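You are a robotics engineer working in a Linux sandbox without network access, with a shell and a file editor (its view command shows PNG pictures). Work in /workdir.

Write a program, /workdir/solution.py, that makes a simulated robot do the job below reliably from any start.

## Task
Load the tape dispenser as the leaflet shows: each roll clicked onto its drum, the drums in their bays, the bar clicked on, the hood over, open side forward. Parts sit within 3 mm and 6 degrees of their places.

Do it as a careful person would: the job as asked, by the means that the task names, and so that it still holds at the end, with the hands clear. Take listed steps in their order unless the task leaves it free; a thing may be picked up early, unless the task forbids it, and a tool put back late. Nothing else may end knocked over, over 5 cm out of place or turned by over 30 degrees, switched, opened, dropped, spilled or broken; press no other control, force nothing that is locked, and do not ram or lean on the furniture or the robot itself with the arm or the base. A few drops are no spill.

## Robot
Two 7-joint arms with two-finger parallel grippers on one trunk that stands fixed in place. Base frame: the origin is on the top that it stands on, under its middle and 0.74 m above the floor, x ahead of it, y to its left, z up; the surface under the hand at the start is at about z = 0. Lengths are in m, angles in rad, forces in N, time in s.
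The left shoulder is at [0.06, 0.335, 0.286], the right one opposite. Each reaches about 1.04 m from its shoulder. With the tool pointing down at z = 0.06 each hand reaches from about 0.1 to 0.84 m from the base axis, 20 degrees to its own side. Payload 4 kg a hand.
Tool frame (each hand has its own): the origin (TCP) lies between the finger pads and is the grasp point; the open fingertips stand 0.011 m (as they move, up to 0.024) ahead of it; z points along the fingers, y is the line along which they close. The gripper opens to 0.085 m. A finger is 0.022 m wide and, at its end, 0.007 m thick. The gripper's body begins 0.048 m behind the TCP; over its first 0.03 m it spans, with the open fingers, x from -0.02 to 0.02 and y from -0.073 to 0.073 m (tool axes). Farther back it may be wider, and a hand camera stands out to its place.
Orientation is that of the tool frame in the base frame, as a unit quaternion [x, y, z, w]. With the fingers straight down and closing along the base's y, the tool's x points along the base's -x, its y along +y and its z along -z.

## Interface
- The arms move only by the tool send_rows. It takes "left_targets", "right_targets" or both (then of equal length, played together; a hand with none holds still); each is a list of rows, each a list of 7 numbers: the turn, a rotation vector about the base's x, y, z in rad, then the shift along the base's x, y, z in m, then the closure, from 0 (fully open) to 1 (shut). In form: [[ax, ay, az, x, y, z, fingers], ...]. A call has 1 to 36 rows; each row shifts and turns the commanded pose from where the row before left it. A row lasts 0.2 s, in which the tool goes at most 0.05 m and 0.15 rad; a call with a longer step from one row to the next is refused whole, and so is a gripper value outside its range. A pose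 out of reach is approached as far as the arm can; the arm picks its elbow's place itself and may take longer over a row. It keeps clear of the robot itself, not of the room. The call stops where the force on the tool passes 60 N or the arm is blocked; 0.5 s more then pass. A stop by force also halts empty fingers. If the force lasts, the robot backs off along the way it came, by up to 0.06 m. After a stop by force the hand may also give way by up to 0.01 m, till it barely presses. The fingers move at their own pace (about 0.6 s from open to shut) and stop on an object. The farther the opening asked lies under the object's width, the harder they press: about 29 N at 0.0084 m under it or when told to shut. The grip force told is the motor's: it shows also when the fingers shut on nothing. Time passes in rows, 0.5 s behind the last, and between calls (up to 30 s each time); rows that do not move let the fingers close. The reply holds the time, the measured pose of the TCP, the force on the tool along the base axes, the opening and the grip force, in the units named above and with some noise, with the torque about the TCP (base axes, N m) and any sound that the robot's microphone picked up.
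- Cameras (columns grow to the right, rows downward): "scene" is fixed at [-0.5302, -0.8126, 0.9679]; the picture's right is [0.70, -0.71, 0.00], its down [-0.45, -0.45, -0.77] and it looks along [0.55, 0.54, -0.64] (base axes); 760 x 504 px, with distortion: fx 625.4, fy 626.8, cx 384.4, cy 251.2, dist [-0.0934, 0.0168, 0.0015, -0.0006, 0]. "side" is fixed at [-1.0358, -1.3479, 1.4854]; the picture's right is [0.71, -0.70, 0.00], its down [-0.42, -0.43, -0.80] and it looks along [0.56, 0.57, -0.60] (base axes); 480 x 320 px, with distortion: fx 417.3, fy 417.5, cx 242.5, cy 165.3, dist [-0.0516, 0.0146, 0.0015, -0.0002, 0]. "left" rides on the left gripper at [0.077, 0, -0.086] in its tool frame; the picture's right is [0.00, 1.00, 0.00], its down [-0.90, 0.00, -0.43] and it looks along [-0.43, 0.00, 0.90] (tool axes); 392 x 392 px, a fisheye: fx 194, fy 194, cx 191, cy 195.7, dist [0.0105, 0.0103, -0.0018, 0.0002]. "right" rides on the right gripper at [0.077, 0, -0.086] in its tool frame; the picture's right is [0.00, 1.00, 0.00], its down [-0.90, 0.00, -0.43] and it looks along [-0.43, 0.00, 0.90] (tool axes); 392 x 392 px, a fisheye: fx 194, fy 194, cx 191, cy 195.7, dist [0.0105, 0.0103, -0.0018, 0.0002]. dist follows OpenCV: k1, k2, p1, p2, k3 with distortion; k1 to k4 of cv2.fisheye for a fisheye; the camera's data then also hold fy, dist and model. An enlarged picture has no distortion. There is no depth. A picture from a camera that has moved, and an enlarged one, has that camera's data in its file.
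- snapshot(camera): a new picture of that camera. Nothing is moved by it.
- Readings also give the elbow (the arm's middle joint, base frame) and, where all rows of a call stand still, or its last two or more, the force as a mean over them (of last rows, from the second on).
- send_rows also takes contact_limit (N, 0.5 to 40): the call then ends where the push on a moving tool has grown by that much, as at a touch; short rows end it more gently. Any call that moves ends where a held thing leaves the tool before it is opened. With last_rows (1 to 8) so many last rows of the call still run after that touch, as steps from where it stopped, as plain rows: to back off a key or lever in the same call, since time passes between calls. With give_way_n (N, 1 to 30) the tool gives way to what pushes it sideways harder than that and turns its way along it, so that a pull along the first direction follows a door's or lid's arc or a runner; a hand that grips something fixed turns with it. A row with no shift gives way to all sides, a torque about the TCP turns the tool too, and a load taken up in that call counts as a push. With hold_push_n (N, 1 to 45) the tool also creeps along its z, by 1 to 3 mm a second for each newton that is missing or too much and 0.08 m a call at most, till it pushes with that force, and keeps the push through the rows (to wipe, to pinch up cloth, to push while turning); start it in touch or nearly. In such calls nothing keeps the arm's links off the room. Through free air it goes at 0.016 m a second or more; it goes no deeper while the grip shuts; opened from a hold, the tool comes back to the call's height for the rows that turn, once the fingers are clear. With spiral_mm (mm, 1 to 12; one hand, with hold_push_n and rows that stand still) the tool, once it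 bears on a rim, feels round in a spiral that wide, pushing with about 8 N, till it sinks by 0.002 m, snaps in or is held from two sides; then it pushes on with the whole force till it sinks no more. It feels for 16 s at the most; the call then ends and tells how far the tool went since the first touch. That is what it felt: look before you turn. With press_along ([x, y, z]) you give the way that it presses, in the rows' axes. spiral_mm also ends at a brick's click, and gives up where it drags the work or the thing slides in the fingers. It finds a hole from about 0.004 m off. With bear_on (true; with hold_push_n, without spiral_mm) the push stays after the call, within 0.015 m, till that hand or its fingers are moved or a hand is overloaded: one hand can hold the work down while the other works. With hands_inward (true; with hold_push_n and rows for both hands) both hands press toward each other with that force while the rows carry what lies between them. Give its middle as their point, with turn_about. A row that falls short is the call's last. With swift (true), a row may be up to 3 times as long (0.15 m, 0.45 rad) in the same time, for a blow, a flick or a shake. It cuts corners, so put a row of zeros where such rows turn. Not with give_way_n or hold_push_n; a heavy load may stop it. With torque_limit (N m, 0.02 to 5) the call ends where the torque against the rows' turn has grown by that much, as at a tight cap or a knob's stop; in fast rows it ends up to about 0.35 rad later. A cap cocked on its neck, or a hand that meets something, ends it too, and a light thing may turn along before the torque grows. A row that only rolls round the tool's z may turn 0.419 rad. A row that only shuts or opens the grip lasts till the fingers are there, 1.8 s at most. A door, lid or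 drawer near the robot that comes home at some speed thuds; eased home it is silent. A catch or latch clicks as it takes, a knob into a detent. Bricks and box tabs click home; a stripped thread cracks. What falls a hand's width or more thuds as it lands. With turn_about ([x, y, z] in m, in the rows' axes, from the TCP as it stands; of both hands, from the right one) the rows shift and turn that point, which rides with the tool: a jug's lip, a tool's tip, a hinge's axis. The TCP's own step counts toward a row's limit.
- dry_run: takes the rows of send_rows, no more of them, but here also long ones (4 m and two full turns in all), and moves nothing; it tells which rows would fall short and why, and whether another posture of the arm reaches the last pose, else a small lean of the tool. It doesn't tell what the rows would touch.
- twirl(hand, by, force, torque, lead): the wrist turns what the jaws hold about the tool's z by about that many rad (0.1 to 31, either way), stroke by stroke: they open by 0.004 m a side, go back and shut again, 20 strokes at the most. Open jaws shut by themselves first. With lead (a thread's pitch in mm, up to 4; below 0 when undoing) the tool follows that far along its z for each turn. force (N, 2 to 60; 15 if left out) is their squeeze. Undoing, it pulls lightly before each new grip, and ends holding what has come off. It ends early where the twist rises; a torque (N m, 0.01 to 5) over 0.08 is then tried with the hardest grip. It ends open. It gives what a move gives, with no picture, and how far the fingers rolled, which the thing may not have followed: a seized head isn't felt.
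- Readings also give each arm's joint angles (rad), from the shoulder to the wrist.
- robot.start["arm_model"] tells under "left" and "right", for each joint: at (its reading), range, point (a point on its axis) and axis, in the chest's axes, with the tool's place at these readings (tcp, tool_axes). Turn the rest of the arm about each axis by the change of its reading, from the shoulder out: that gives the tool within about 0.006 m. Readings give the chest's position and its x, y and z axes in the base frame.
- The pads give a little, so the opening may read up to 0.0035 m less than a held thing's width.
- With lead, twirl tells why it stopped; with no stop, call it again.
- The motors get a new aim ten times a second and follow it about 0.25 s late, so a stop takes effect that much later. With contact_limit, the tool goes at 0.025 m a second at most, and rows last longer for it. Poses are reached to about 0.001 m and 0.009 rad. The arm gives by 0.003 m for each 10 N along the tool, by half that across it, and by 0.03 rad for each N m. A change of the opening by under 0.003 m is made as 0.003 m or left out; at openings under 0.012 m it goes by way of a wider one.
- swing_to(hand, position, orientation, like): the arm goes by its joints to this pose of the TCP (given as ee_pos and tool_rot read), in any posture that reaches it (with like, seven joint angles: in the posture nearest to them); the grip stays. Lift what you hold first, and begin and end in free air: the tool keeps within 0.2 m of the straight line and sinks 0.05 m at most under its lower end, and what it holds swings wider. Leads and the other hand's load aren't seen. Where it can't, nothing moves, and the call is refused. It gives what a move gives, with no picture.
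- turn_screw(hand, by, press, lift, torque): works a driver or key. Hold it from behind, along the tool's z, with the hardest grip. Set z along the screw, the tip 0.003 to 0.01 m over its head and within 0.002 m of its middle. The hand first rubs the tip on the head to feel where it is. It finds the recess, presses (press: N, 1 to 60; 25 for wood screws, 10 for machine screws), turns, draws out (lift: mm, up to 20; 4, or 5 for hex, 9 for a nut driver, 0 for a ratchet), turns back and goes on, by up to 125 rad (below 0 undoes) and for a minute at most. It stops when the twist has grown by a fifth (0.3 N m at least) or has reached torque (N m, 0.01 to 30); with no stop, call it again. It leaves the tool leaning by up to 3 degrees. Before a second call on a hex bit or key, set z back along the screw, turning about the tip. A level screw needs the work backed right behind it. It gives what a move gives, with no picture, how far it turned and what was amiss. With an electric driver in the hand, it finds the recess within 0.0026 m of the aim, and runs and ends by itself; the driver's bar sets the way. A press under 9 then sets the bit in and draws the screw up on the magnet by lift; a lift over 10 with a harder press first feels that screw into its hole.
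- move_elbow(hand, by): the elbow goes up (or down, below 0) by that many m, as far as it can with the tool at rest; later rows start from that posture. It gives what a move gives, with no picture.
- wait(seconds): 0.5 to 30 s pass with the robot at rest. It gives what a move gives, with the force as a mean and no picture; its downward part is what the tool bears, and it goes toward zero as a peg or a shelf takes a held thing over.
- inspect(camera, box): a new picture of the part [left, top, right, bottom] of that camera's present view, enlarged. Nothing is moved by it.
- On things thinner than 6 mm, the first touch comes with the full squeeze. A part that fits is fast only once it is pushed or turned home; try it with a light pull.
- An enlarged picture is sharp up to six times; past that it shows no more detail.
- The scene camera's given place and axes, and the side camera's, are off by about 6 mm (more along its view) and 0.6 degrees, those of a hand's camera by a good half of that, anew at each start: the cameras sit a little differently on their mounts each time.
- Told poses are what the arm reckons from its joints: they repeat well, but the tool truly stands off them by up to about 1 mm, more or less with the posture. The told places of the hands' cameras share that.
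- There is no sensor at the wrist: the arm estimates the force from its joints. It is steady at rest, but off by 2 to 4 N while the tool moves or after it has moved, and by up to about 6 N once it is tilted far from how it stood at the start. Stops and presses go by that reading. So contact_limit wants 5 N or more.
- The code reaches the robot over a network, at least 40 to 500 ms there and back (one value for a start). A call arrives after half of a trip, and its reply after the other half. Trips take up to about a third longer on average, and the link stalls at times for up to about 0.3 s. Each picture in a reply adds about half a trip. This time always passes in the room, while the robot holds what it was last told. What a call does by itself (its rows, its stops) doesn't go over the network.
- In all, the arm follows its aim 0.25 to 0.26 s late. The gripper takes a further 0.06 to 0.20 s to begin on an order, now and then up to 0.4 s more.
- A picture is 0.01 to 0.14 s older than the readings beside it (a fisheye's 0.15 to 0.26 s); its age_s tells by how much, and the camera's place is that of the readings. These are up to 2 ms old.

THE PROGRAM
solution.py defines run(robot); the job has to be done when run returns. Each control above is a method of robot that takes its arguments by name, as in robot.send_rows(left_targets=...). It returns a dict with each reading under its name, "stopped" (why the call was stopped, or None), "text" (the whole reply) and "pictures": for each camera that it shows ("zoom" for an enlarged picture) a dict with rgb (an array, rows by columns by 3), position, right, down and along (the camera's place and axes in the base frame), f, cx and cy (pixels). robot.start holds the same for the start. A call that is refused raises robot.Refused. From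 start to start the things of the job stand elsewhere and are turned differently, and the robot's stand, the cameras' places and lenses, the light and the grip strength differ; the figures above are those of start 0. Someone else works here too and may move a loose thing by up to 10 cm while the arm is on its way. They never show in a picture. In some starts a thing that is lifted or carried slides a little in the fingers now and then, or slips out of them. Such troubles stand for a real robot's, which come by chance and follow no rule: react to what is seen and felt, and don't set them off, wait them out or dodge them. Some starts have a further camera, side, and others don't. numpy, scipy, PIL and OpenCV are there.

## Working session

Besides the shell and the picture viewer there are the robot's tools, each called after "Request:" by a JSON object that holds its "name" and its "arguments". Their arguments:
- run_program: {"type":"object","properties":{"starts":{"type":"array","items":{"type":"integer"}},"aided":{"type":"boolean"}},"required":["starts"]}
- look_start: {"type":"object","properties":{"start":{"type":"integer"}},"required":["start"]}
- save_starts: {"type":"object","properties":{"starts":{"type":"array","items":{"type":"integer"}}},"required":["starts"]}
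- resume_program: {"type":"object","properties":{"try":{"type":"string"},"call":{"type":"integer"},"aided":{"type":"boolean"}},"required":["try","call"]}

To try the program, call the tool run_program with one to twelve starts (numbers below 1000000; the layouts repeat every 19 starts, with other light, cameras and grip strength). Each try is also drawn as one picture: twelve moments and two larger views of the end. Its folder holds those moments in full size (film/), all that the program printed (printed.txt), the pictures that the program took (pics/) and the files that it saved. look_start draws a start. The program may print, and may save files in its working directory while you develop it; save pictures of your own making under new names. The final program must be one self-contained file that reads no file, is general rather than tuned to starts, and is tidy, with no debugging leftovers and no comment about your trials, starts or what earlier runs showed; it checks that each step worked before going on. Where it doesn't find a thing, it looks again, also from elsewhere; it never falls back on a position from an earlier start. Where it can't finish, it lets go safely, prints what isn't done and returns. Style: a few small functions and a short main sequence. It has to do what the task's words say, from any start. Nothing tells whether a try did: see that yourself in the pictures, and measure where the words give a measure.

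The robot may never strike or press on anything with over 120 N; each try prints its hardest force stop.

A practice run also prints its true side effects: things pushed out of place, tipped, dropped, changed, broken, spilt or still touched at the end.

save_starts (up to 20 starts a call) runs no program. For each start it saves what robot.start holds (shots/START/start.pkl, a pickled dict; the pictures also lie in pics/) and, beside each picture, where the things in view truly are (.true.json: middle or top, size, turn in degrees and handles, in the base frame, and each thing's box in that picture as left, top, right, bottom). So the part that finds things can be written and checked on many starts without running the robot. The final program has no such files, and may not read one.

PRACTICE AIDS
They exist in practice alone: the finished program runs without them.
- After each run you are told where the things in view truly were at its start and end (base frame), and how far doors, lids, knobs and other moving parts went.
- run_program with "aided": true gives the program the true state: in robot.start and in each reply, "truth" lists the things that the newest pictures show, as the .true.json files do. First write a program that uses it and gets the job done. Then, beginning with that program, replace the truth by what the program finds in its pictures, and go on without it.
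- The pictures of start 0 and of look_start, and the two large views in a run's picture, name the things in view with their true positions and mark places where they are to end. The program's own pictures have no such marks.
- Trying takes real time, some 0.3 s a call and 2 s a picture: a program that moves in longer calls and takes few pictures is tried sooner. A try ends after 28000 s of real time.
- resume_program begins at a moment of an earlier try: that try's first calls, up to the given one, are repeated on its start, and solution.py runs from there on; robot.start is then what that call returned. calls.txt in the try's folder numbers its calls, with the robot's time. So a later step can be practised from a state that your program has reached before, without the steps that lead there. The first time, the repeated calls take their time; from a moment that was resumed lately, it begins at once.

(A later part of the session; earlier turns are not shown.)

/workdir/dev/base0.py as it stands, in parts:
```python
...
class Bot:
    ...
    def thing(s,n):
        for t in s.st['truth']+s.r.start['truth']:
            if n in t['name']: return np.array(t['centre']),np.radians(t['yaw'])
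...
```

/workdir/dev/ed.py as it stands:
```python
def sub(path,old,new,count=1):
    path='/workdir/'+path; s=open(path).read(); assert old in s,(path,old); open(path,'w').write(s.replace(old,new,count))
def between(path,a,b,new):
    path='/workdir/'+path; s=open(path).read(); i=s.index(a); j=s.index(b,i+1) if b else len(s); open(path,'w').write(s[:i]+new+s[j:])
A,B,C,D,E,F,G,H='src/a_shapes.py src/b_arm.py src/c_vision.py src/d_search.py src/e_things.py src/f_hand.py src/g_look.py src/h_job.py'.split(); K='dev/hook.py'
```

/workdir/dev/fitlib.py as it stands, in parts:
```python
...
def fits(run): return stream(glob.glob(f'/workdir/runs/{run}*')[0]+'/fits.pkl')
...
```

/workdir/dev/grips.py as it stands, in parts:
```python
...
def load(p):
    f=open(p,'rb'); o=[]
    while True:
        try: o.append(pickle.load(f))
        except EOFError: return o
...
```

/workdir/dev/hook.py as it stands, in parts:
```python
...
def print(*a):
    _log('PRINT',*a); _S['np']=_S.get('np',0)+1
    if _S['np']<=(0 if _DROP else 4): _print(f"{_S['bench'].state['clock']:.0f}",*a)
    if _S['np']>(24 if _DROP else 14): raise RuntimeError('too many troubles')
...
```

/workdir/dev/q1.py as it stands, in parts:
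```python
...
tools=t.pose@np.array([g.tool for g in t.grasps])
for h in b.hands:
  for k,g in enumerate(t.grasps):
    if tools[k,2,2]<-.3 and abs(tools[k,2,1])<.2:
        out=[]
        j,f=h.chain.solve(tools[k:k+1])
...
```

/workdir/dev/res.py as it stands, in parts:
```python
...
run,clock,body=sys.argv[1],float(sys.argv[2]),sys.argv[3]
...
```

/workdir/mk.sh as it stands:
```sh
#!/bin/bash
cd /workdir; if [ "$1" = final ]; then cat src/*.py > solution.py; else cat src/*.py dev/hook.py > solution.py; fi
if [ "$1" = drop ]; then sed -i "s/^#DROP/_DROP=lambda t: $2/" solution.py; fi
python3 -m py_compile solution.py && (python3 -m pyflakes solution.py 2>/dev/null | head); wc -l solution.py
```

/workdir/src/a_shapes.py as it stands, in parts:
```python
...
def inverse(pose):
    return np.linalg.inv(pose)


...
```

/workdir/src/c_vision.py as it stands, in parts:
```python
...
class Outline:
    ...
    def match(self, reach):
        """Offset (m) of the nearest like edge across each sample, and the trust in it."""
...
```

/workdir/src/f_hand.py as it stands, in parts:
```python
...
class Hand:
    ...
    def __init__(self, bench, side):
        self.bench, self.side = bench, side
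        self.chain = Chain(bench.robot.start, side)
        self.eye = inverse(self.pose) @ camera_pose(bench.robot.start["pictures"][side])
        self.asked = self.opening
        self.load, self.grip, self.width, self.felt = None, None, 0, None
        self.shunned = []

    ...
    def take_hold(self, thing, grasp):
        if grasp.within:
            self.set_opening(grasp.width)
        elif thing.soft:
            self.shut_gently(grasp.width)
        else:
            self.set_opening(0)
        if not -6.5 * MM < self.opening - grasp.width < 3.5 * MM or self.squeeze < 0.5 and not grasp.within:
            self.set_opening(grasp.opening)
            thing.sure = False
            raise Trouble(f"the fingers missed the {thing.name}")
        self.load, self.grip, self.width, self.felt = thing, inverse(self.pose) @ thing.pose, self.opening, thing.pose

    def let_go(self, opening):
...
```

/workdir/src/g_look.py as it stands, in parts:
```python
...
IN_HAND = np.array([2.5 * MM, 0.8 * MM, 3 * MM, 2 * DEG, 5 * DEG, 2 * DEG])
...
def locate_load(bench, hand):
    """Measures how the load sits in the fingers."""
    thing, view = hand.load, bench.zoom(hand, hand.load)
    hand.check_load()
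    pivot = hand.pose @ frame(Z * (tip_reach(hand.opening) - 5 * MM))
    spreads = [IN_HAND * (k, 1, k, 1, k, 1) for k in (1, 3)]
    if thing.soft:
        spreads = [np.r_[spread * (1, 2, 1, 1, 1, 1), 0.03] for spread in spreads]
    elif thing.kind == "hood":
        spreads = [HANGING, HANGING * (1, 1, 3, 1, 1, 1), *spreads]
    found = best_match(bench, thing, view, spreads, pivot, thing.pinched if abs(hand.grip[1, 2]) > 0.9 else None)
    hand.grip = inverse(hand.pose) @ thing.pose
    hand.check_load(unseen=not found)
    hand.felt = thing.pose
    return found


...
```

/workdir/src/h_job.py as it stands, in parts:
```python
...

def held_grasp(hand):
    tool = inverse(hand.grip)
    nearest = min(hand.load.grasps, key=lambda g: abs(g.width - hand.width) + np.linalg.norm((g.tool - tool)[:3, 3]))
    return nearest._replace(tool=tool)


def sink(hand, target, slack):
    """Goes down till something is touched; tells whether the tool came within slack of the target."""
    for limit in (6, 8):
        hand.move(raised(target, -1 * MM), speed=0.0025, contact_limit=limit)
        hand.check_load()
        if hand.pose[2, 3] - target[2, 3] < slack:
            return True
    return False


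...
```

View /workdir/runs/051_start86/film.png

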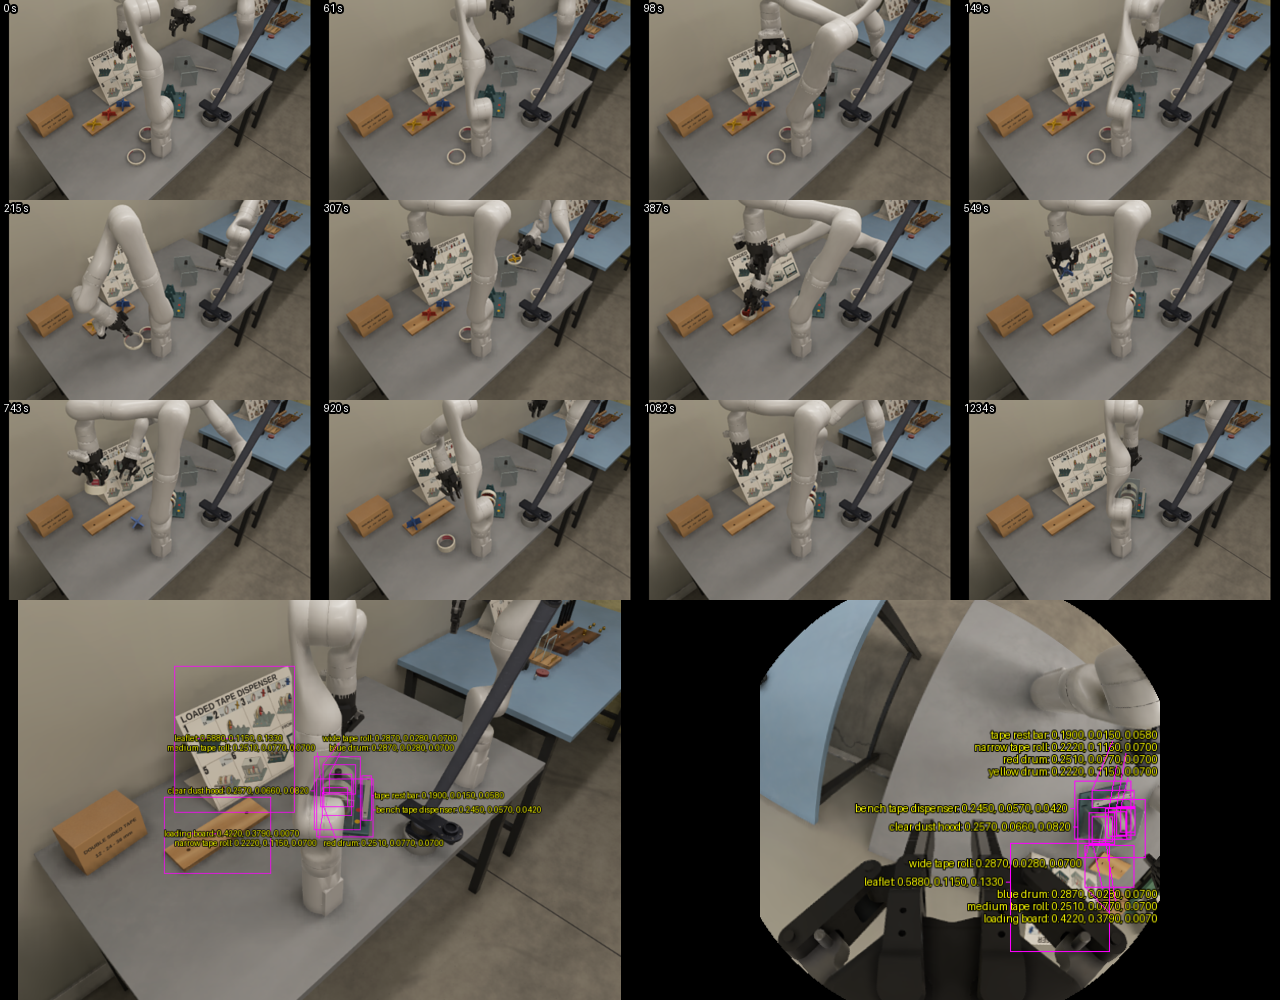

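```bash
cd /workdir; awk '$1>=483 && $1<=644' runs/051_start86/log.txt | cut -c1-200; ls runs/051_start86/f10*.jpg
```

```text
  483.6   fit#92 loaded red drum r1 share 0.64 d [-0.28  0.16 -0.9 ] 0.2deg err [ 0.04 -0.07 -0.22] tilt 90.1/90 yaw -143.1/37.0 0.1s
  483.6   fit#93 loaded red drum r1 share 0.65 d [-0.33  0.19 -1.03] 0.2deg err [-0.01 -0.04 -0.35] tilt 90.2/90 yaw -143.0/37.0 0.1s
  483.6   fit#94 loaded red drum r1 share 0.64 d [-0.33  0.18 -1.04] 0.2deg err [-0.01 -0.04 -0.35] tilt 90.2/90 yaw -143.1/37.0 0.1s
  483.6   fit#95 loaded red drum r1 share 0.64 d [-0.32  0.16 -1.02] 0.2deg err [ 0.01 -0.07 -0.34] tilt 90.1/90 yaw -143.1/37.0 0.1s
  483.6   offsets loaded red drum 0.3 -0.9 0.2
  483.6   offsets blue drum 0.5 1.0 0.3
  483.6   offsets blue drum 102.1 1.0 0.3
  483.6   offsets blue drum 204.1 1.0 0.3
  483.6   offsets blue drum 0.5 1.0 0.3
  483.6   offsets 36 mm roll 580.5 -47.0 0.3
  483.6 pick 36 mm roll
  490.4 travel left [ 1.6   0.49 -0.    1.71  0.22  0.73  2.43] [ 0.08 -0.19  0.18] 16deg
  501.1   fit#96 36 mm roll l1 share 0.95 d [-0.06 -0.19  0.78] 0.2deg err [ 1.03 -0.09  0.54] tilt 0.6/0 yaw 0.2/-143.0 0.1s
  503.2   fit#97 36 mm roll l1 share 0.95 d [-0.1  -0.23  1.16] 0.1deg err [ 0.93 -0.31  1.7 ] tilt 0.5/0 yaw 0.3/-143.0 0.1s
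  505.7   hold off [-0.56  0.02 -0.37] [1.62 0.71 0.02 1.83 0.34 0.38 2.28]
  506.8   grip 56.00 56.8/0.0
  510.6 put 36 mm roll left
  510.6 travel left [ 0.34  0.34 -0.    1.89  0.28  1.03  1.05] [0.42 0.28 0.19] 15deg
  519.9 locate_load 56.3 0.1
  519.9   fit#98 36 mm roll l1 share 0.06 d [0.07 6.85 9.33] 13.6deg err [338.93 478.52 155.13] tilt 13.8/0 yaw 151.5/-143.0 0.1s
  519.9   fit#99 36 mm roll l1 share 0.50 d [ 0.06  1.38 33.03] 22.5deg err [338.92 473.05 178.82] tilt 22.3/0 yaw 152.7/-143.0 0.1s
  519.9   fit#100 blue drum l1 share 0.79 d [-0.41 -0.69  0.27] 0.4deg err [1.46 0.43 2.06] tilt 0.2/0 yaw 45.8/-89.0 0.1s
  522.7 sink off [  0.03  -0.18 116.66] [ 0.09 -0.19 -0.03]
  531.3  -> sink True off [ 0.13 -0.48 -2.04] [-0.34  0.24 -0.05] F [0.3, -0.2, -1.7]
  531.3 locate_load 56.3 0.1
  531.3   fit#101 36 mm roll l1 share 0.21 d [-0.    5.72 10.48] 19.0deg err [338.57 475.63  71.5 ] tilt 19.2/0 yaw 152.2/-143.0 0.1s
  531.3   fit#102 36 mm roll l1 share 0.53 d [ -0.19   2.08 -17.71] 8.3deg err [338.39 471.98  43.31] tilt 8.5/0 yaw 151.1/-143.0 0.1s
  531.3   fit#103 blue drum l1 share 0.73 d [-0.56 -0.55 -0.46] 0.2deg err [ 0.89 -0.12  1.6 ] tilt 0.3/0 yaw 45.6/-89.0 0.1s
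  532.9 sink off [-0.34 -0.23 -2.71] [ 0.39  0.02 -0.12]
  533.7  -> sink True off [ 0.56  0.27 -0.61] [-0.38  0.08  0.35] F [0.7, -1.2, -2.0]
  533.7 sink off [ 0.  0. 26.] [0. 0. 0.]
  536.6  -> sink True off [-0.3  0.  -2.3] [ 0.11 -0.04 -0.11] F [0.9, -2.6, -1.5]
  537.6   width left 56.3/0.0 -> 53.5/27.1
  540.8   fit#104 36 mm roll l1 share 0.06 d [-0.05 -0.43 -0.78] 1.0deg err [337.84 469.32  18.82] tilt 1.2/0 yaw 150.6/-143.0 0.1s
  540.8   fit#105 36 mm roll l1 share 0.11 d [-0.01  0.98  8.29] 2.7deg err [337.89 470.73  52.89] tilt 3.0/0 yaw 150.7/-143.0 0.1s
  540.8   fit#106 36 mm roll l1 share 0.06 d [-1.38 -1.77 -3.11] 3.2deg err [336.52 467.98  16.49] tilt 3.1/0 yaw 149.9/-143.0 0.1s
  540.8   fit#107 36 mm roll l1 share 0.14 d [-1.78  2.15  7.45] 6.1deg err [336.12 471.9   52.04] tilt 6.3/0 yaw 149.8/-143.0 0.1s
  540.8   fit#108 36 mm roll l1 share 0.15 d [ 2.03 -6.07  0.37] 31.8deg err [339.93 463.68  19.96] tilt 32.0/0 yaw 149.0/-143.0 0.1s
  540.8   fit#109 36 mm roll l1 share 0.18 d [13.43  5.11  7.51] 15.7deg err [351.32 474.86  52.1 ] tilt 15.6/0 yaw 151.8/-143.0 0.1s
  540.8   fit#110 36 mm roll l1 share 0.12 d [-0.56 -6.63  0.12] 31.7deg err [337.34 463.12  19.72] tilt 31.9/0 yaw 154.3/-143.0 0.1s
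  540.8   fit#111 36 mm roll l1 share 0.14 d [-9.08  2.77  3.86] 23.0deg err [328.82 472.52  48.46] tilt 23.2/0 yaw 149.1/-143.0 0.1s
  540.8 find 36 mm roll
  540.8 study 36 mm roll [0.42 0.28 0.06]
  540.8 travel left [ 0.02  0.06 -0.    2.01  0.    1.08  0.6 ] [0.36 0.32 0.25] 0deg
  545.1 judge 
  545.1   fit#112 36 mm roll l1 share 0.09 d [ 1.23 -0.74  0.23] 7.9deg err [339.12 469.01  46.83] tilt 7.7/0 yaw 150.7/-143.0 0.1s
  545.1  -> judge 0.09 0.09
  545.1 travel right [ 1.41  0.52  0.02  1.86  1.13  0.69 -0.51] [0.33 0.16 0.19] 42deg
  553.2 judge 
  553.2   fit#113 36 mm roll r2 share 0.06 d [ 4.02 -4.29 -6.74] 8.2deg err [341.92 465.47  39.85] tilt 8.2/0 yaw 150.1/-143.0 0.1s
  553.2  -> judge 0.06 0.06
  553.2  -> study False
  553.2 travel left [ 0.02  0.03 -0.    1.95  0.    1.17  0.6 ] [0.36 0.32 0.27] 0deg
  556.3 travel right [ 1.54  0.47  0.01  1.95  1.11  0.76 -0.61] [0.27 0.14 0.2 ] 42deg
  558.5 travel left [-0.69  0.54 -0.    1.63 -0.45  1.57  0.25] [0.39 0.43 0.24] 42deg
  562.0 travel left [0.7  0.78 0.   1.12 0.46 1.81 1.12] [0.48 0.15 0.25] 42deg
  572.2   cands [(0.059, 0.18, 0.29), (0.059, 0.16, 0.54), (0.049, 0.22, 0.4), (0.049, 0.17, 0.44)] 1.2s
  572.2 examine 36 mm roll [0.19 0.31 0.12]
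  572.2 travel left [0.23 0.03 0.   1.95 0.17 1.52 1.58] [0.26 0.34 0.3 ] 22deg
  576.6    ! swing_to stopped (left hand): the held thing left the tool; the commanded pose is now the measured  thud stopped (left hand): the held thing left the tool; the commanded pose is now the m
  576.6 travel left [-0.33 -0.35 -0.    2.16 -0.    1.34  2.21] [0.21 0.38 0.3 ] 0deg
  579.9 travel right [ 0.84  0.55 -0.01  1.54 -0.8   1.2   0.29] [0.23 0.17 0.26] 42deg
  584.3 travel left [-1.23  0.35 -0.    2.02 -0.11  1.5   1.95] [0.15 0.47 0.23] 42deg
  588.2   fit#114 36 mm roll l3 share 0.05 d [-8.16 13.18 -5.78] 3.0deg err [ 94.26 514.5   91.42] tilt 92.1/0 yaw 142.9/-143.0 0.2s
  588.2   fit#115 36 mm roll l3 share 0.17 d [-0.14  0.82  0.28] 2.4deg err [106.07 525.77 137.58] tilt 128.3/0 yaw 44.0/-143.0 0.2s
  588.2   fit#116 36 mm roll l3 share 0.19 d [3.08 5.54 2.73] 1.9deg err [105.73 533.4  145.52] tilt 128.3/0 yaw 20.1/-143.0 0.2s
  588.2   fit#117 36 mm roll l3 share 0.08 d [1.16 6.11 5.04] 5.6deg err [ 83.55 525.64 113.9 ] tilt 92.0/0 yaw 154.5/-143.0 0.2s
  588.2   fit#118 36 mm roll l3 share 0.15 d [ 2.63 -2.73  3.63] 3.8deg err [ 83.29 524.12 112.2 ] tilt 89.4/0 yaw -35.7/-143.0 0.2s
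  588.2   fit#119 36 mm roll l3 share 0.17 d [ 6.44  2.65 -3.82] 2.2deg err [ 89.83 478.55 102.37] tilt 128.3/0 yaw -100.1/-143.0 0.2s
  588.2   fit#120 36 mm roll l3 share 0.20 d [ -1.54 -10.17  -8.09] 1.4deg err [108.75 497.82 107.33] tilt 128.3/0 yaw -146.0/-143.0 0.2s
  588.2   fit#121 36 mm roll l3 share 0.08 d [0.41 6.28 2.93] 4.7deg err [ 82.12 522.44 111.11] tilt 94.5/0 yaw 130.4/-143.0 0.2s
  588.2   fit#122 36 mm roll l3 share 0.17 d [-3.68  7.89 12.11] 2.2deg err [107.14 523.26 134.21] tilt 51.7/0 yaw -144.4/-143.0 0.2s
  588.2 study 36 mm roll [0.19 0.3  0.13]
  588.2 judge 
  588.2   fit#123 36 mm roll l3 share 0.21 d [ 1.53  1.1  -0.08] 0.0deg err [110.27 498.92 107.25] tilt 128.3/0 yaw -146.0/-143.0 0.2s
  588.2  -> judge 0.21 0.21
  588.2  -> study False
  588.2 examine 36 mm roll [0.17 0.55 0.09]
  588.2 travel left [-1.39 -0.05 -0.    2.04 -0.    1.15  2.02] [0.11 0.59 0.27] 0deg
  594.8 travel left [-1.82  0.54 -0.    1.67 -0.18  1.65  1.12] [0.05 0.61 0.23] 42deg
  599.0 travel left [-0.56  0.72  0.    1.41  0.37  1.65  2.36] [0.31 0.62 0.21] 42deg
  604.2   fit#124 36 mm roll l3 share 0.00 d [-7.74 -4.69  1.94] 4.2deg err [ 78.48 736.45  69.14] tilt 90.3/0 yaw 121.5/-143.0 0.2s
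  604.2   fit#125 36 mm roll l3 share 0.24 d [4.03 1.8  2.74] 0.9deg err [ 40.3  731.01  98.67] tilt 33.0/0 yaw 49.7/-143.0 0.2s
  604.2   fit#126 36 mm roll l3 share 0.24 d [-2.41  0.17  1.69] 4.4deg err [ 48.44 741.97 104.  ] tilt 33.0/0 yaw -5.1/-143.0 0.2s
  604.2   fit#127 36 mm roll l3 share 0.02 d [0.27 1.98 5.62] 10.1deg err [ 50.44 754.97 102.27] tilt 128.2/0 yaw 178.3/-143.0 0.2s
  604.2   fit#128 36 mm roll l3 share 0.04 d [ 3.41 -3.26 14.64] 5.6deg err [ 69.61 758.63 104.88] tilt 77.1/0 yaw -88.0/-143.0 0.2s
  604.2   fit#129 36 mm roll l3 share 0.03 d [-0.39  5.92  7.74] 2.4deg err [ 45.41 756.74  85.37] tilt 107.7/0 yaw -121.3/-143.0 0.2s
  604.2   fit#130 36 mm roll l3 share 0.05 d [ 3.03 -3.93 14.33] 7.2deg err [ 67.5  759.83 105.05] tilt 74.5/0 yaw -95.5/-143.0 0.2s
  604.2   fit#131 36 mm roll l3 share 0.03 d [-1.18  3.23  9.75] 0.6deg err [ 45.89 759.3   86.26] tilt 106.5/0 yaw 78.1/-143.0 0.2s
  604.2   fit#132 36 mm roll l3 share 0.02 d [ 1.98  5.47 -4.88] 3.2deg err [ 68.62 785.34  86.11] tilt 77.1/0 yaw -154.2/-143.0 0.2s
  604.2 study 36 mm roll [0.13 0.55 0.12]
  604.2 judge 
  604.2   fit#133 36 mm roll l3 share 0.24 d [-0.09 -0.06 -0.06] 0.0deg err [ 48.35 741.92 103.95] tilt 33.0/0 yaw -5.1/-143.0 0.2s
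  604.2  -> judge 0.24 0.24
  604.2  -> study False
  604.2 examine 36 mm roll [0.23 0.42 0.12]
  604.2 travel left [-1.16  0.14 -0.    1.9  -0.09  1.47  1.82] [0.18 0.53 0.27] 22deg
  611.0 travel right [ 1.15  0.61 -0.    1.24 -0.25  0.98  0.86] [0.26 0.28 0.26] 22deg
  614.4 travel left [-0.3   0.67  0.    1.39  0.2   1.78  2.15] [0.37 0.49 0.24] 42deg
  621.0   fit#134 36 mm roll l3 share 0.01 d [ 5.   -0.98 -0.1 ] 5.0deg err [147.43 608.34  97.1 ] tilt 90.9/0 yaw 135.9/-143.0 0.2s
  621.0   fit#135 36 mm roll l3 share 0.10 d [-1.52  2.21 -3.04] 1.6deg err [ 93.29 623.59 103.95] tilt 107.5/0 yaw -103.1/-143.0 0.2s
  621.0   fit#136 36 mm roll l3 share 0.09 d [-3.89  3.85 -3.19] 0.9deg err [ 96.78 624.84 106.96] tilt 74.4/0 yaw -85.7/-143.0 0.2s
  621.0   fit#137 36 mm roll l3 share 0.11 d [-0.9   1.76 -2.18] 1.4deg err [ 87.87 623.    97.62] tilt 108.2/0 yaw 25.5/-143.0 0.2s
  621.0   fit#138 36 mm roll l3 share 0.08 d [ 3.96 -6.23  3.22] 11.0deg err [112.43 625.77 133.09] tilt 97.8/0 yaw 71.0/-143.0 0.2s
  621.0   fit#139 36 mm roll l3 share 0.10 d [-0.18  6.27  6.27] 0.6deg err [141.22 633.07 133.82] tilt 93.8/0 yaw -83.3/-143.0 0.2s
  621.0   fit#140 36 mm roll l3 share 0.08 d [-2.31 -2.68 -1.21] 4.3deg err [ 99.62 628.04 109.82] tilt 105.3/0 yaw -95.7/-143.0 0.2s
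  621.0   fit#141 36 mm roll l3 share 0.08 d [-1.24 -7.94 -0.26] 2.3deg err [ 97.35 632.47 110.76] tilt 73.1/0 yaw -105.1/-143.0 0.2s
  621.0   fit#142 36 mm roll l3 share 0.06 d [ 1.16 -5.84  5.55] 5.2deg err [104.75 623.98 123.27] tilt 78.6/0 yaw -114.9/-143.0 0.2s
  621.0 study 36 mm roll [0.17 0.43 0.12]
  621.0 judge 
  621.0   fit#143 36 mm roll l3 share 0.12 d [0.49 1.34 0.67] 4.1deg err [ 88.36 624.34  98.29] tilt 109.4/0 yaw 23.3/-143.0 0.2s
  621.0  -> judge 0.12 0.12
  621.0  -> study False
  621.0 travel left [-0.59  0.63  0.    1.08  0.37  1.55  2.41] [0.43 0.72 0.3 ] 22deg
  627.5 travel right [1.29 0.75 0.   0.94 0.1  1.08 0.53] [0.28 0.35 0.27] 22deg
  634.0 travel right [ 0.56  0.84 -0.    1.05 -0.69  1.53  0.34] [0.42 0.13 0.24] 42deg
  638.1 travel right [1.3  0.19 0.   1.69 0.36 1.06 1.68] [0.27 0.08 0.32] 22deg
runs/051_start86/f100.jpg
runs/051_start86/f101.jpg
runs/051_start86/f102.jpg
runs/051_start86/f103.jpg
runs/051_start86/f104.jpg
runs/051_start86/f105.jpg
runs/051_start86/f106.jpg
runs/051_start86/f107.jpg
runs/051_start86/f108.jpg
runs/051_start86/f109.jpg
```

```bash
cd /workdir; cat > dev/inhand.py <<'E'
import glob,re,sys,collections,numpy as np
rows=[]
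for f in sorted(glob.glob('runs/0[345]*/log.txt')):
    L=open(f).read().split('\n')
    for i,l in enumerate(L):
        if ' locate_load ' in l:
            p=l.split(); op,sq=float(p[2]),float(p[3]); fits=[]; name=None
            for m in L[i+1:i+6]:
                g=re.match(r'\s*[\d.]+\s+fit#(\d+) (.*?)\*? [lr]1 share ([\d.]+) d \[(.*?)\] ([\d.]+)deg(?: err \[(.*?)\])?',m)
                if not g or name not in(None,g[2]): break
                name=g[2]; fits.append((float(g[3])-0.04*len(fits),np.linalg.norm(np.fromstring(g[4],sep=' ')),float(g[5]),np.linalg.norm(np.fromstring(g[6],sep=' ')) if g[6] else -1,g[1]))
            if fits: rows.append((name,op,sq,*max(fits),f.split('/')[1]))
G=collections.defaultdict(list)
for r in rows: G[(r[0],'within' if r[1]>50 and 'roll' in r[0] else '')].append(r)
for k,v in sorted(G.items()):
    good=[r for r in v if r[6]<8 and r[3]>0.4]; a=np.array([r[3:6] for r in good])
    print(k,len(v),len(good),'share',np.percentile(a[:,0],[0,2,10,50]).round(2),'d',np.percentile(a[:,1],[50,90,99,100]).round(1),'ang',np.percentile(a[:,2],[50,90,99,100]).round(1))
    for r in v:
        if r[6]>=8 and r[3]>0.3: print('    BAD',r[1:3],np.round(r[3:7],2),r[7:])
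E
python3 dev/inhand.py 2>/dev/null; grep -h "PRINT" runs/04[0-8]*/log.txt runs/051*/log.txt | cut -c15- | sort | uniq -c | sort -rn | head -30
```

```text
('12 mm roll', '') 111 104 share [0.62 0.67 0.73 0.82] d [1.2 4.2 7.5 8.8] ang [0.6 2.3 8.7 9.1]
    BAD (8.4, 2.9) [ 0.84  9.95  2.2  11.59] ('119', '044_start54')
    BAD (8.4, 2.4) [ 0.89  2.35  0.9  13.62] ('122', '044_start54')
('12 mm roll', 'within') 33 16 share [0.75 0.75 0.76 0.82] d [0.9 1.9 2.4 2.5] ang [0.4 1.2 1.5 1.6]
('24 mm roll', '') 30 28 share [0.67 0.68 0.72 0.81] d [1.3 3.2 3.9 3.9] ang [0.4 1.8 4.  4.1]
    BAD (8.5, 16.7) [0.69 4.96 3.6  8.08] ('84', '033_start44')
    BAD (8.5, 16.9) [0.73 1.   0.9  8.14] ('87', '033_start44')
('24 mm roll', 'within') 108 104 share [0.67 0.72 0.77 0.83] d [0.7 1.8 2.8 7.8] ang [0.3 1.1 3.4 3.5]
    BAD (65.6, 0.1) [3.900e-01 1.194e+01 2.110e+01 4.587e+02] ('83', '039_start50')
('36 mm roll', '') 22 21 share [0.69 0.69 0.69 0.82] d [1.  2.8 3.9 4.1] ang [ 0.4  1.1  8.3 10.1]
('36 mm roll', 'within') 118 106 share [0.7  0.71 0.78 0.83] d [0.7 1.8 3.3 3.5] ang [0.3 1.2 2.5 3.1]
    BAD (65.0, 0.0) [4.8000e-01 3.2010e+01 2.2600e+01 6.0702e+02] ('94', '039_start48')
    BAD (65.0, 0.0) [4.300e-01 1.922e+01 9.000e+00 5.849e+02] ('96', '039_start48')
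    BAD (64.5, 0.1) [3.3000e-01 2.4240e+01 7.1100e+01 5.1989e+02] ('133', '039_start51')
    BAD (56.7, 0.0) [3.9000e-01 6.4300e+00 2.3000e+01 4.6344e+02] ('107', '045_start63')
    BAD (56.3, 0.1) [4.6000e-01 3.3060e+01 2.2500e+01 6.0879e+02] ('99', '051_start86')
    BAD (56.3, 0.1) [4.9000e-01 1.7830e+01 8.3000e+00 5.8236e+02] ('102', '051_start86')
('bar', '') 132 132 share [0.69 0.73 0.82 0.92] d [0.7 2.  3.5 3.8] ang [0.3 0.7 2.9 3.6]
('blue drum', '') 41 41 share [0.65 0.71 0.75 0.82] d [0.4 1.  2.1 2.6] ang [0.2 1.1 1.3 1.3]
('hood', '') 207 207 share [0.47 0.51 0.58 0.7 ] d [0.6 2.2 4.6 7.2] ang [0.3 1.2 2.  2.4]
('loaded blue drum', '') 184 184 share [0.5  0.52 0.56 0.63] d [1.  2.8 5.9 6.9] ang [0.8 2.  4.  6.7]
('loaded red drum', '') 182 182 share [0.51 0.55 0.61 0.69] d [1.1 2.6 4.5 6.4] ang [0.6 1.8 5.3 9.7]
('loaded yellow drum', '') 189 187 share [0.62 0.68 0.71 0.78] d [1.2 2.8 4.5 4.5] ang [ 1.1  3.   5.4 12.7]
    BAD (10.5, 43.6) [ 0.71 12.77 14.   12.72] ('137', '044_start54')
    BAD (14.7, 43.7) [ 0.59  9.36 10.1  15.54] ('157', '044_start54')
('red drum', '') 83 83 share [0.7  0.71 0.75 0.83] d [0.6 1.3 1.9 2. ] ang [0.7 1.7 2.2 2.4]
('yellow drum', '') 27 27 share [0.66 0.66 0.74 0.77] d [0.6 1.1 1.4 1.4] ang [0.6 1.4 3.1 3.6]
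     22 the 12 mm roll slipped out; trying again
      6 no free way for the right arm; trying again
      6 no free way for the left arm; trying again
      5 the 36 mm roll slipped out; trying again
      4 the loaded blue drum slipped out; trying again
      3 the bar slipped out; trying again
      2 the yellow drum slipped out; trying again
      2 the 24 mm roll slipped out; trying again
      2 no way to carry the bar to its place; trying again
      1 the right arm didn't get through; trying again
      1 the red drum isn't where it was; trying again
      1 the loaded yellow drum isn't where it was; trying again
      1 the hood slipped out; trying again
      1 the hood isn't where it was; trying again
      1 the fingers missed the blue drum; trying again
      1 the fingers missed the bar; trying again
      1 the fingers missed the 12 mm roll; trying again
      1 the dispenser isn't where it was; trying again
      1 the dispenser isn't where it was; beginning the step anew
      1 the blue drum slipped out; trying again
      1 the blue drum isn't where it was; trying again
      1 the blue drum has fallen over; beginning the step anew
      1 the 36 mm roll slipped out
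      1 the 12 mm roll wouldn't go into its place; beginning the step anew
      1 the 12 mm roll isn't where it was; trying again
      1 the 12 mm roll can't be found; beginning the step anew
```

```bash
cd /workdir; for s in 039_start50:83 039_start48:94 039_start48:96 039_start51:133 045_start63:107; do r=${s%:*}; n=${s#*:}; grep -B2 "fit#$n " runs/$r/log.txt | cut -c1-150; echo; done
python3 - <<'E'
import glob,re
n=0
for f in sorted(glob.glob('runs/0[345]*/log.txt')):
    L=open(f).read().split('\n')
    for i,l in enumerate(L):
        if ' locate_load ' in l and float(l.split()[2])>50 and ' roll' in L[i+1] and '12 mm' not in L[i+1] and ' roll' in L[i+2] and 'fit#' in L[i+2]:
            print(f[5:16],L[i+1][10:85],'|',L[i+2][28:110])
E
```

```text
  487.5 locate_load 65.6 0.1
  487.5   fit#82 24 mm roll l1 share 0.10 d [-0.25 -0.53  0.82] 6.3deg err [291.53 318.87 135.27] tilt 5.6/0 yaw 42.9/-86.0 0.1s
  487.5   fit#83 24 mm roll l1 share 0.43 d [ 2.67  0.55 11.62] 21.1deg err [294.46 319.95 146.06] tilt 20.3/0 yaw 45.8/-86.0 0.1s

  524.6 locate_load 65.0 0.0
  524.6   fit#93 36 mm roll l1 share 0.03 d [1.51 4.37 6.17] 7.4deg err [340.33 475.04 150.66] tilt 7.6/0 yaw 150.4/-143.0 0.1s
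  524.6   fit#94 36 mm roll l1 share 0.52 d [ 0.08  1.   31.99] 22.6deg err [338.9  471.67 176.48] tilt 22.4/0 yaw 152.2/-143.0 0.1s

  534.5  -> sink True off [-0.02  0.14 -3.03] [ 0.47  0.21 -0.  ] F [0.2, 0.1, 1.9]
  534.5 locate_load 65.0 0.0
  534.5   fit#96 36 mm roll l1 share 0.43 d [  0.25   3.07 -18.97] 9.0deg err [339.36 474.78  39.14] tilt 8.5/0 yaw 150.6/-143.0 0.1s

  649.9 locate_load 64.5 0.1
  649.9   fit#132 36 mm roll l1 share 0.04 d [-0.35 -2.14  0.36] 2.6deg err [ 41.27 468.95 149.74] tilt 2.3/0 yaw 100.8/-96.0 0.1s
  649.9   fit#133 36 mm roll l1 share 0.37 d [ 2.   23.92  3.41] 71.1deg err [ 43.62 495.01 152.79] tilt 71.3/0 yaw 126.1/-96.0 0.1s

  638.8 locate_load 56.7 0.0
  638.8   fit#106 36 mm roll r1 share 0.19 d [ 2.82  0.48 -2.74] 12.0deg err [201.67 389.31 141.99] tilt 11.9/0 yaw 75.4/-68.0 0.1s
  638.8   fit#107 36 mm roll r1 share 0.43 d [ 4.47 -0.07  4.62] 23.0deg err [203.32 388.75 149.36] tilt 22.9/0 yaw 76.0/-68.0 0.1s

039_start45 fit#75 24 mm roll l1 share 0.67 d [-1.64  0.09  1.92] 2.5deg err [-1.21  0. | l1 share 0.68 d [-1.6   0.12  2.12] 2.4deg err [-1.17  0.82 -0.91] tilt 2.4/2 yaw 
039_start45 fit#78 24 mm roll l1 share 0.69 d [ 0.61 -0.32  1.24] 0.3deg err [-0.96  1. | l1 share 0.76 d [ 0.72 -0.23  1.84] 0.8deg err [-0.85  1.56  0.17] tilt 1.0/1 yaw 
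039_start45 fit#113 36 mm roll r1 share 0.12 d [ 0.35 -1.33 -1.27] 3.0deg err [ 683.8   |  r1 share 0.09 d [ 16.04   1.99 -25.83] 20.5deg err [ 699.5  -130.49  121.99] tilt
039_start48 fit#93 36 mm roll l1 share 0.03 d [1.51 4.37 6.17] 7.4deg err [340.33 475.0 | l1 share 0.52 d [ 0.08  1.   31.99] 22.6deg err [338.9  471.67 176.48] tilt 22.4/0
039_start48 fit#96 36 mm roll l1 share 0.43 d [  0.25   3.07 -18.97] 9.0deg err [339.36 | l1 share 0.34 d [  0.05   1.48 -17.01] 6.6deg err [339.16 473.19  41.09] tilt 6.0/
039_start49 fit#70 24 mm roll l1 share 0.72 d [ 0.5  -0.42  2.33] 3.5deg err [-1.05 -1. | l1 share 0.74 d [ 0.62 -0.33  2.48] 3.6deg err [-0.94 -1.11  0.2 ] tilt 4.0/4 yaw 
039_start50 fit#82 24 mm roll l1 share 0.10 d [-0.25 -0.53  0.82] 6.3deg err [291.53 31 | l1 share 0.43 d [ 2.67  0.55 11.62] 21.1deg err [294.46 319.95 146.06] tilt 20.3/0
039_start51 fit#132 36 mm roll l1 share 0.04 d [-0.35 -2.14  0.36] 2.6deg err [ 41.27 4 |  l1 share 0.37 d [ 2.   23.92  3.41] 71.1deg err [ 43.62 495.01 152.79] tilt 71.3/
039_start53 fit#90 24 mm roll l1 share 0.09 d [-0.4   0.43  5.52] 18.1deg err [ 285.05  | l1 share 0.25 d [ 5.11  4.38 -0.19] 36.1deg err [ 290.56 -132.57  133.17] tilt 36.
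044_start55 fit#121 36 mm roll r1 share 0.70 d [ 0.71 -0.24  0.9 ] 0.5deg err [ 1.01 -0 |  r1 share 0.70 d [ 0.73 -0.24  0.86] 0.5deg err [ 1.03 -0.22 -1.03] tilt 0.4/0 yaw
044_start58 fit#109 36 mm roll l1 share 0.09 d [-2.35 -1.56  2.6 ] 1.2deg err [330.94 2 |  l1 share 0.14 d [ 1.73  1.83 15.24] 27.9deg err [335.03 234.75 160.43] tilt 27.8/
045_start58 fit#100 36 mm roll l1 share 0.07 d [-0.33 -3.83  4.05] 8.9deg err [254.65 2 |  l1 share 0.31 d [0.53 6.5  5.31] 34.8deg err [255.51 278.6  151.88] tilt 34.9/0 y
045_start63 fit#106 36 mm roll r1 share 0.19 d [ 2.82  0.48 -2.74] 12.0deg err [201.67  |  r1 share 0.43 d [ 4.47 -0.07  4.62] 23.0deg err [203.32 388.75 149.36] tilt 22.9/
045_start64 fit#103 36 mm roll r1 share 0.71 d [-0.65 -0.46 -0.4 ] 0.6deg err [-0.5  -0 |  r1 share 0.72 d [-0.6  -0.3  -0.06] 0.4deg err [-0.45  0.03 -0.34] tilt 0.4/0 yaw
047_start66 fit#71 24 mm roll l1 share 0.18 d [0.42 0.63 1.05] 7.6deg err [260.99 322.9 | l1 share 0.21 d [  2.81   2.53 -10.07] 26.7deg err [263.37 324.82 125.18] tilt 26.
047_start66 fit#78 24 mm roll l1 share 0.19 d [-0.45 -1.02  2.84] 0.8deg err [-8.57  6. | l1 share 0.16 d [0.49 0.15 9.5 ] 10.4deg err [-7.63  7.46 27.86] tilt 10.1/21 yaw 
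048_start83 fit#103 36 mm roll r1 share 0.70 d [ 0.01 -1.13 -0.08] 0.8deg err [ 0.97 -1 |  r1 share 0.71 d [ 0.01 -1.13 -0.09] 0.8deg err [ 0.97 -1.77 -1.42] tilt 0.7/0 yaw
048_start85 fit#106 36 mm roll l1 share 0.09 d [-4.73  3.79  7.55] 9.0deg err [-13.77 - |  l1 share 0.05 d [-6.37  4.19 28.  ] 1.6deg err [-15.42 -16.85  57.73] tilt 0.5/30
048_start85 fit#120 36 mm roll l1 share 0.11 d [ 6.85 -5.14 -2.2 ] 5.1deg err [ -0.96 - |  l1 share 0.18 d [ 12.15 -10.44 -31.17] 14.0deg err [  4.33 -29.64  82.59] tilt 13
051_start86 fit#98 36 mm roll l1 share 0.06 d [0.07 6.85 9.33] 13.6deg err [338.93 478. | l1 share 0.50 d [ 0.06  1.38 33.03] 22.5deg err [338.92 473.05 178.82] tilt 22.3/0
051_start86 fit#101 36 mm roll l1 share 0.21 d [-0.    5.72 10.48] 19.0deg err [338.57  |  l1 share 0.53 d [ -0.19   2.08 -17.71] 8.3deg err [338.39 471.98  43.31] tilt 8.5
051_start86 fit#171 36 mm roll l1 share 0.02 d [-0.82  0.07  0.47] 7.6deg err [ 58.9  1 |  l1 share 0.12 d [ 8.35 -4.76 15.26] 3.6deg err [ 68.06 179.88 141.13] tilt 3.7/0 
```

```bash
cd /workdir; python3 - <<'E'
exec(open('/workdir/dev/ed.py').read())
sub(F,"        self.load, self.grip, self.width, self.felt = None, None, 0, None\n","        self.load, self.grasp, self.grip, self.width, self.felt = None, None, None, 0, None\n")
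sub(F,"        self.load, self.grip, self.width, self.felt = thing, inverse(self.pose) @ thing.pose, self.opening, thing.pose\n",
"        self.load, self.grasp, self.grip = thing, grasp, inverse(self.pose) @ thing.pose\n        self.width, self.felt = self.opening, thing.pose\n")
sub(G,"    spreads = [IN_HAND * (k, 1, k, 1, k, 1) for k in (1, 3)]\n","    spreads = [IN_HAND] if hand.grasp.within else [IN_HAND, IN_HAND * (3, 1, 3, 1, 3, 1)]\n")
between(H,"def held_grasp(hand):","def sink(",'''def held_grasp(hand):
    return hand.grasp._replace(tool=inverse(hand.grip))


''')
sub('/workdir/dev/res.py',"    body(b)\n","""    for h in b.hands:
        if h.load: h.grasp=min(h.load.grasps,key=lambda g:abs(g.width-h.width)+np.linalg.norm((g.tool-inverse(h.grip))[:3,3]))
    body(b)
""")
E
grep -n -A6 "def held_grasp" src/h_job.py; ./mk.sh
```

```text
178:def held_grasp(hand):
179-    return hand.grasp._replace(tool=inverse(hand.grip))
180-
181-
182-def sink(hand, target, slack):
183-    """Goes down till something is touched; tells whether the tool came within slack of the target."""
184-    for limit in (6, 8):
2107 solution.pyTraceback (most recent call last):
  File "<stdin>", line 11, in <module>
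  File "<string>", line 2, in sub
FileNotFoundError: [Errno 2] No such file or directory: '/workdir//workdir/dev/res.py'
```

```bash
cd /workdir; python3 - <<'E'
exec(open('/workdir/dev/ed.py').read())
sub('dev/res.py',"    body(b)\n","""    for h in b.hands:
        if h.load: h.grasp=min(h.load.grasps,key=lambda g:abs(g.width-h.width)+np.linalg.norm((g.tool-inverse(h.grip))[:3,3]))
    body(b)
""")
import glob,re,collections
C=collections.Counter()
for f in sorted(glob.glob('runs/04[4-8]*/log.txt')+glob.glob('runs/051*/log.txt')):
    L=open(f).read().split('\n'); st=int(f.split('start')[1].split('/')[0])
    if not L[0].strip().startswith(('0.','1.','2.','3.')) : continue
    for i,l in enumerate(L):
        if '  grip 56.00' in l:
            tr=next(m for m in L[i::-1] if ' travel ' in m); pk=next(m for m in L[i::-1] if ' pick ' in m)
            nxt=[m for m in L[i+1:i+40]]
            k=next((j for j,m in enumerate(nxt) if 'PRINT' in m or ' press ' in m or ' pick ' in m),None)
            ok=k is not None and 'PRINT' not in nxt[k]
            ff=next((m for m in nxt if 'fit#' in m and 'roll' in m),'')
            sh=float(ff.split('share')[1].split()[0]) if ff else -1
            tilt=int(tr.split()[-1][:-3]); C[(pk.split()[2],round(tilt/15)*15,ok and sh>.5)]+=1
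            if not ok or sh<.5: print(f[5:16],st%19,pk[8:],tilt,l[8:],'|',ff[8:130],[m[:40] for m in nxt[:k] if 'thud' in m], nxt[k][:60] if k else '')
for k in sorted(C): print(k,C[k])
E
for f in runs/04[4-8]*/log.txt runs/051*/log.txt; do s=${f#*start}; s=${s%/*}; n=$(grep -c "slipped out" $f); [ $n -gt 0 ] && echo "$((s%19)) $s $(grep "slipped out" $f | sed 's/.*PRINT the //; s/ slipped.*//' | tr '\n' ',')"; done | sort -n
```

```text
044_start52 14 pick 12 mm roll 30   grip 56.00 56.4/0.0 |   fit#46 12 mm roll l1 share 0.16 d [1.42 0.18 1.2 ] 16.4deg err [187.12  22.55 121.52] tilt 16.6/0 yaw -38.5/-79.0 0.1s []   211.9 PRINT the 12 mm roll slipped out; trying again
044_start52 14 pick 12 mm roll 31   grip 56.00 56.4/0.1 |   fit#51 12 mm roll l1 share 0.13 d [ 1.86  0.57 -1.02] 20.6deg err [188.4   21.54 119.57] tilt 20.8/0 yaw -39.0/-78.0 0.1 []   234.7 PRINT the 12 mm roll slipped out; trying again
044_start52 14 pick 12 mm roll 31   grip 56.00 55.9/0.1 |   fit#56 12 mm roll l1 share 0.09 d [ 2.02  0.24 -3.23] 10.1deg err [188.77  19.2  117.38] tilt 10.4/0 yaw -37.9/-78.0 0.1 []   257.7 PRINT the 12 mm roll slipped out; trying again
044_start52 14 pick 12 mm roll 31   grip 56.00 55.9/0.0 |   fit#61 12 mm roll l1 share 0.10 d [ 2.3   0.12 -3.73] 10.0deg err [188.6   18.79 116.75] tilt 10.1/0 yaw -37.8/-78.0 0.1 []   280.3 PRINT the 12 mm roll slipped out; trying again
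044_start52 14 pick 12 mm roll 31   grip 56.00 56.4/0.0 |   fit#66 12 mm roll l1 share 0.08 d [ 2.53  0.21 -4.71] 9.6deg err [187.29  18.31 116.45] tilt 9.7/0 yaw -37.8/-78.0 0.1s []   303.0 PRINT the 12 mm roll slipped out; trying again
044_start52 14 pick 12 mm roll 31   grip 56.00 55.9/0.0 |   fit#71 12 mm roll l1 share 0.09 d [ 2.47  0.2  -3.52] 10.5deg err [186.57  17.73 116.88] tilt 10.6/0 yaw -37.8/-77.0 0.1 []   325.7 PRINT the 12 mm roll slipped out; trying again
044_start52 14 pick 12 mm roll 31   grip 56.00 55.9/0.0 |   fit#76 12 mm roll l1 share 0.11 d [ 1.3   0.21 -0.11] 19.6deg err [186.28  15.96 120.48] tilt 19.6/0 yaw -39.3/-77.0 0.1 []   348.4 PRINT the 12 mm roll slipped out; trying again
044_start56 18 pick 12 mm roll 30   grip 56.00 56.8/0.0 |   fit#64 12 mm roll r1 share 0.10 d [-1.47  0.01 -2.32] 0.2deg err [ 423.67 -183.25  118.87] tilt 0.3/0 yaw 63.8/76.0 0.1s []   370.5 PRINT the 12 mm roll slipped out; trying again
044_start56 18 pick 12 mm roll 23   grip 56.00 56.8/0.1 |   fit#70 12 mm roll r1 share 0.17 d [-1.95 -0.08 -1.36] 0.5deg err [ 420.77 -181.5   120.33] tilt 0.2/0 yaw -41.6/75.0 0.1 []   406.3 PRINT the 12 mm roll slipped out; trying again
044_start56 18 pick 12 mm roll 29   grip 56.00 56.8/0.0 |   fit#75 12 mm roll r1 share 0.14 d [-1.77 -0.33 -1.84] 0.5deg err [ 422.08 -181.13  120.02] tilt 0.5/0 yaw 63.7/75.0 0.1s []   450.4 PRINT the 12 mm roll slipped out; trying again
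044_start56 18 pick 12 mm roll 30   grip 56.00 56.8/0.0 |   fit#81 12 mm roll r1 share 0.14 d [-0.98 -0.31 -1.32] 0.4deg err [ 422.95 -180.08  120.61] tilt 0.5/0 yaw -131.7/75.0 0. []   502.2 PRINT the 12 mm roll slipped out; trying again
044_start56 18 pick 12 mm roll 30   grip 56.00 56.8/0.0 |   fit#87 12 mm roll r1 share 0.11 d [-1.4   0.48 -2.36] 0.8deg err [ 421.23 -179.82  118.54] tilt 0.5/0 yaw -131.7/75.0 0. []   554.3 PRINT the 12 mm roll slipped out; trying again
044_start56 18 pick 12 mm roll 29   grip 56.00 56.8/0.0 |   fit#92 12 mm roll r1 share 0.13 d [-1.83  0.23 -1.65] 0.3deg err [ 421.49 -179.28  120.19] tilt 0.4/0 yaw 63.5/75.0 0.1s []   601.2 PRINT the 12 mm roll slipped out; trying again
044_start56 18 pick 12 mm roll 24   grip 56.00 56.3/0.0 |   fit#98 12 mm roll r1 share 0.13 d [-2.13  0.63 -1.78] 0.8deg err [ 420.5  -177.52  120.23] tilt 0.9/0 yaw -56.7/75.0 0.1 []   635.7 PRINT the 12 mm roll slipped out; trying again
044_start56 18 pick 12 mm roll 29   grip 56.00 56.8/0.0 |   fit#103 12 mm roll r1 share 0.12 d [-2.   -0.41 -1.88] 0.3deg err [ 422.87 -178.33  120.29] tilt 0.1/0 yaw 63.7/75.0 0.1 []   679.9 PRINT the 12 mm roll slipped out; trying again
044_start56 18 pick 12 mm roll 29   grip 56.00 56.8/0.0 |   fit#108 12 mm roll r1 share 0.13 d [-1.41  0.36 -1.93] 0.5deg err [ 424.38 -178.43  118.9 ] tilt 0.6/0 yaw 63.4/74.0 0.1 []   725.0 PRINT the 12 mm roll slipped out; trying again
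044_start56 18 pick 12 mm roll 29   grip 56.00 56.8/0.1 |   fit#113 12 mm roll r1 share 0.13 d [-1.85 -0.57 -2.35] 0.4deg err [ 425.31 -179.82  120.31] tilt 0.4/0 yaw 64.0/73.0 0.1 []   770.5 PRINT the 12 mm roll slipped out; trying again
044_start58 1 pick 36 mm roll 15   grip 56.00 56.6/0.0 |   fit#109 36 mm roll l1 share 0.09 d [-2.35 -1.56  2.6 ] 1.2deg err [330.94 231.36 147.79] tilt 1.8/0 yaw -31.0/94.0 0.1s []   587.8 PRINT the 36 mm roll slipped out; trying again
045_start58 1 pick 36 mm roll 15   grip 56.00 56.9/0.0 |   fit#100 36 mm roll l1 share 0.07 d [-0.33 -3.83  4.05] 8.9deg err [254.65 268.27 150.62] tilt 8.7/0 yaw 28.1/106.0 0.1s ['  576.6    ! swing_to  thud ']   577.4 PRINT the 36 mm roll slipped out; trying again
045_start63 6 pick 36 mm roll 30   grip 56.00 56.7/0.1 |   fit#106 36 mm roll r1 share 0.19 d [ 2.82  0.48 -2.74] 12.0deg err [201.67 389.31 141.99] tilt 11.9/0 yaw 75.4/-68.0 0.1 []   638.8 PRINT the 36 mm roll slipped out; trying again
047_start66 9 pick 24 mm roll 30   grip 56.00 56.8/0.0 |   fit#71 24 mm roll l1 share 0.18 d [0.42 0.63 1.05] 7.6deg err [260.99 322.92 136.3 ] tilt 7.2/0 yaw 75.5/132.0 0.1s []   411.5 PRINT the 24 mm roll slipped out; trying again
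047_start66 9 pick 24 mm roll 30   grip 56.00 56.8/0.2 |   fit#76 24 mm roll l1 share 0.86 d [-0.27 -1.11  0.34] 0.8deg err [-0.07 -1.52  0.38] tilt 0.5/1 yaw 75.4/-153.0 0.1s []   463.7 PRINT the 24 mm roll slipped out; trying again
048_start85 9 pick 36 mm roll 15   grip 56.00 56.7/0.1 |   fit#104 36 mm roll l1 share 0.86 d [ 0.06 -0.99  0.02] 0.5deg err [-0.44 -0.48  0.69] tilt 0.8/1 yaw -15.0/85.0 0.1s []   673.8 PRINT the 36 mm roll slipped out; trying again
048_start85 9 pick 36 mm roll 15   grip 56.00 56.7/0.0 |   fit#120 36 mm roll l1 share 0.11 d [ 6.85 -5.14 -2.2 ] 5.1deg err [ -0.96 -24.34 111.56] tilt 4.4/30 yaw 105.1/83.0 0.1s []   747.7 PRINT the 36 mm roll slipped out; trying again
051_start86 10 pick 36 mm roll 16   grip 56.00 56.8/0.0 |   fit#98 36 mm roll l1 share 0.06 d [0.07 6.85 9.33] 13.6deg err [338.93 478.52 155.13] tilt 13.8/0 yaw 151.5/-143.0 0.1s [] 
051_start86 10 pick 36 mm roll 15   grip 56.00 56.8/0.1 |   fit#156 36 mm roll l1 share 0.82 d [ 0.35  0.62 -0.11] 0.4deg err [ 0.92 -0.15  0.16] tilt 0.6/1 yaw 165.3/-98.0 0.1s []   724.0 PRINT the blue drum isn't where it was; trying again
('12', 0, True) 1
('12', 15, True) 3
('12', 30, False) 17
('12', 30, True) 3
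('24', 0, True) 4
('24', 15, True) 24
('24', 30, False) 2
('24', 30, True) 17
('36', 0, True) 20
('36', 15, False) 6
('36', 15, True) 17
('36', 30, False) 1
('36', 30, True) 9
1 58 36 mm roll,
1 58 36 mm roll,
3 79 loaded blue drum,loaded blue drum,
4 80 12 mm roll,12 mm roll,12 mm roll,
6 63 12 mm roll,36 mm roll,
7 83 loaded blue drum,
9 66 24 mm roll,24 mm roll,
9 85 36 mm roll,36 mm roll,
10 86 36 mm roll,
11 68 hood,
14 52 12 mm roll,12 mm roll,12 mm roll,12 mm roll,12 mm roll,12 mm roll,12 mm roll,
15 72 yellow drum,
16 54 loaded blue drum,
16 92 blue drum,bar,
17 55 yellow drum,bar,bar,
17 74 12 mm roll,
18 56 12 mm roll,12 mm roll,12 mm roll,12 mm roll,12 mm roll,12 mm roll,12 mm roll,12 mm roll,12 mm roll,12 mm roll,
```

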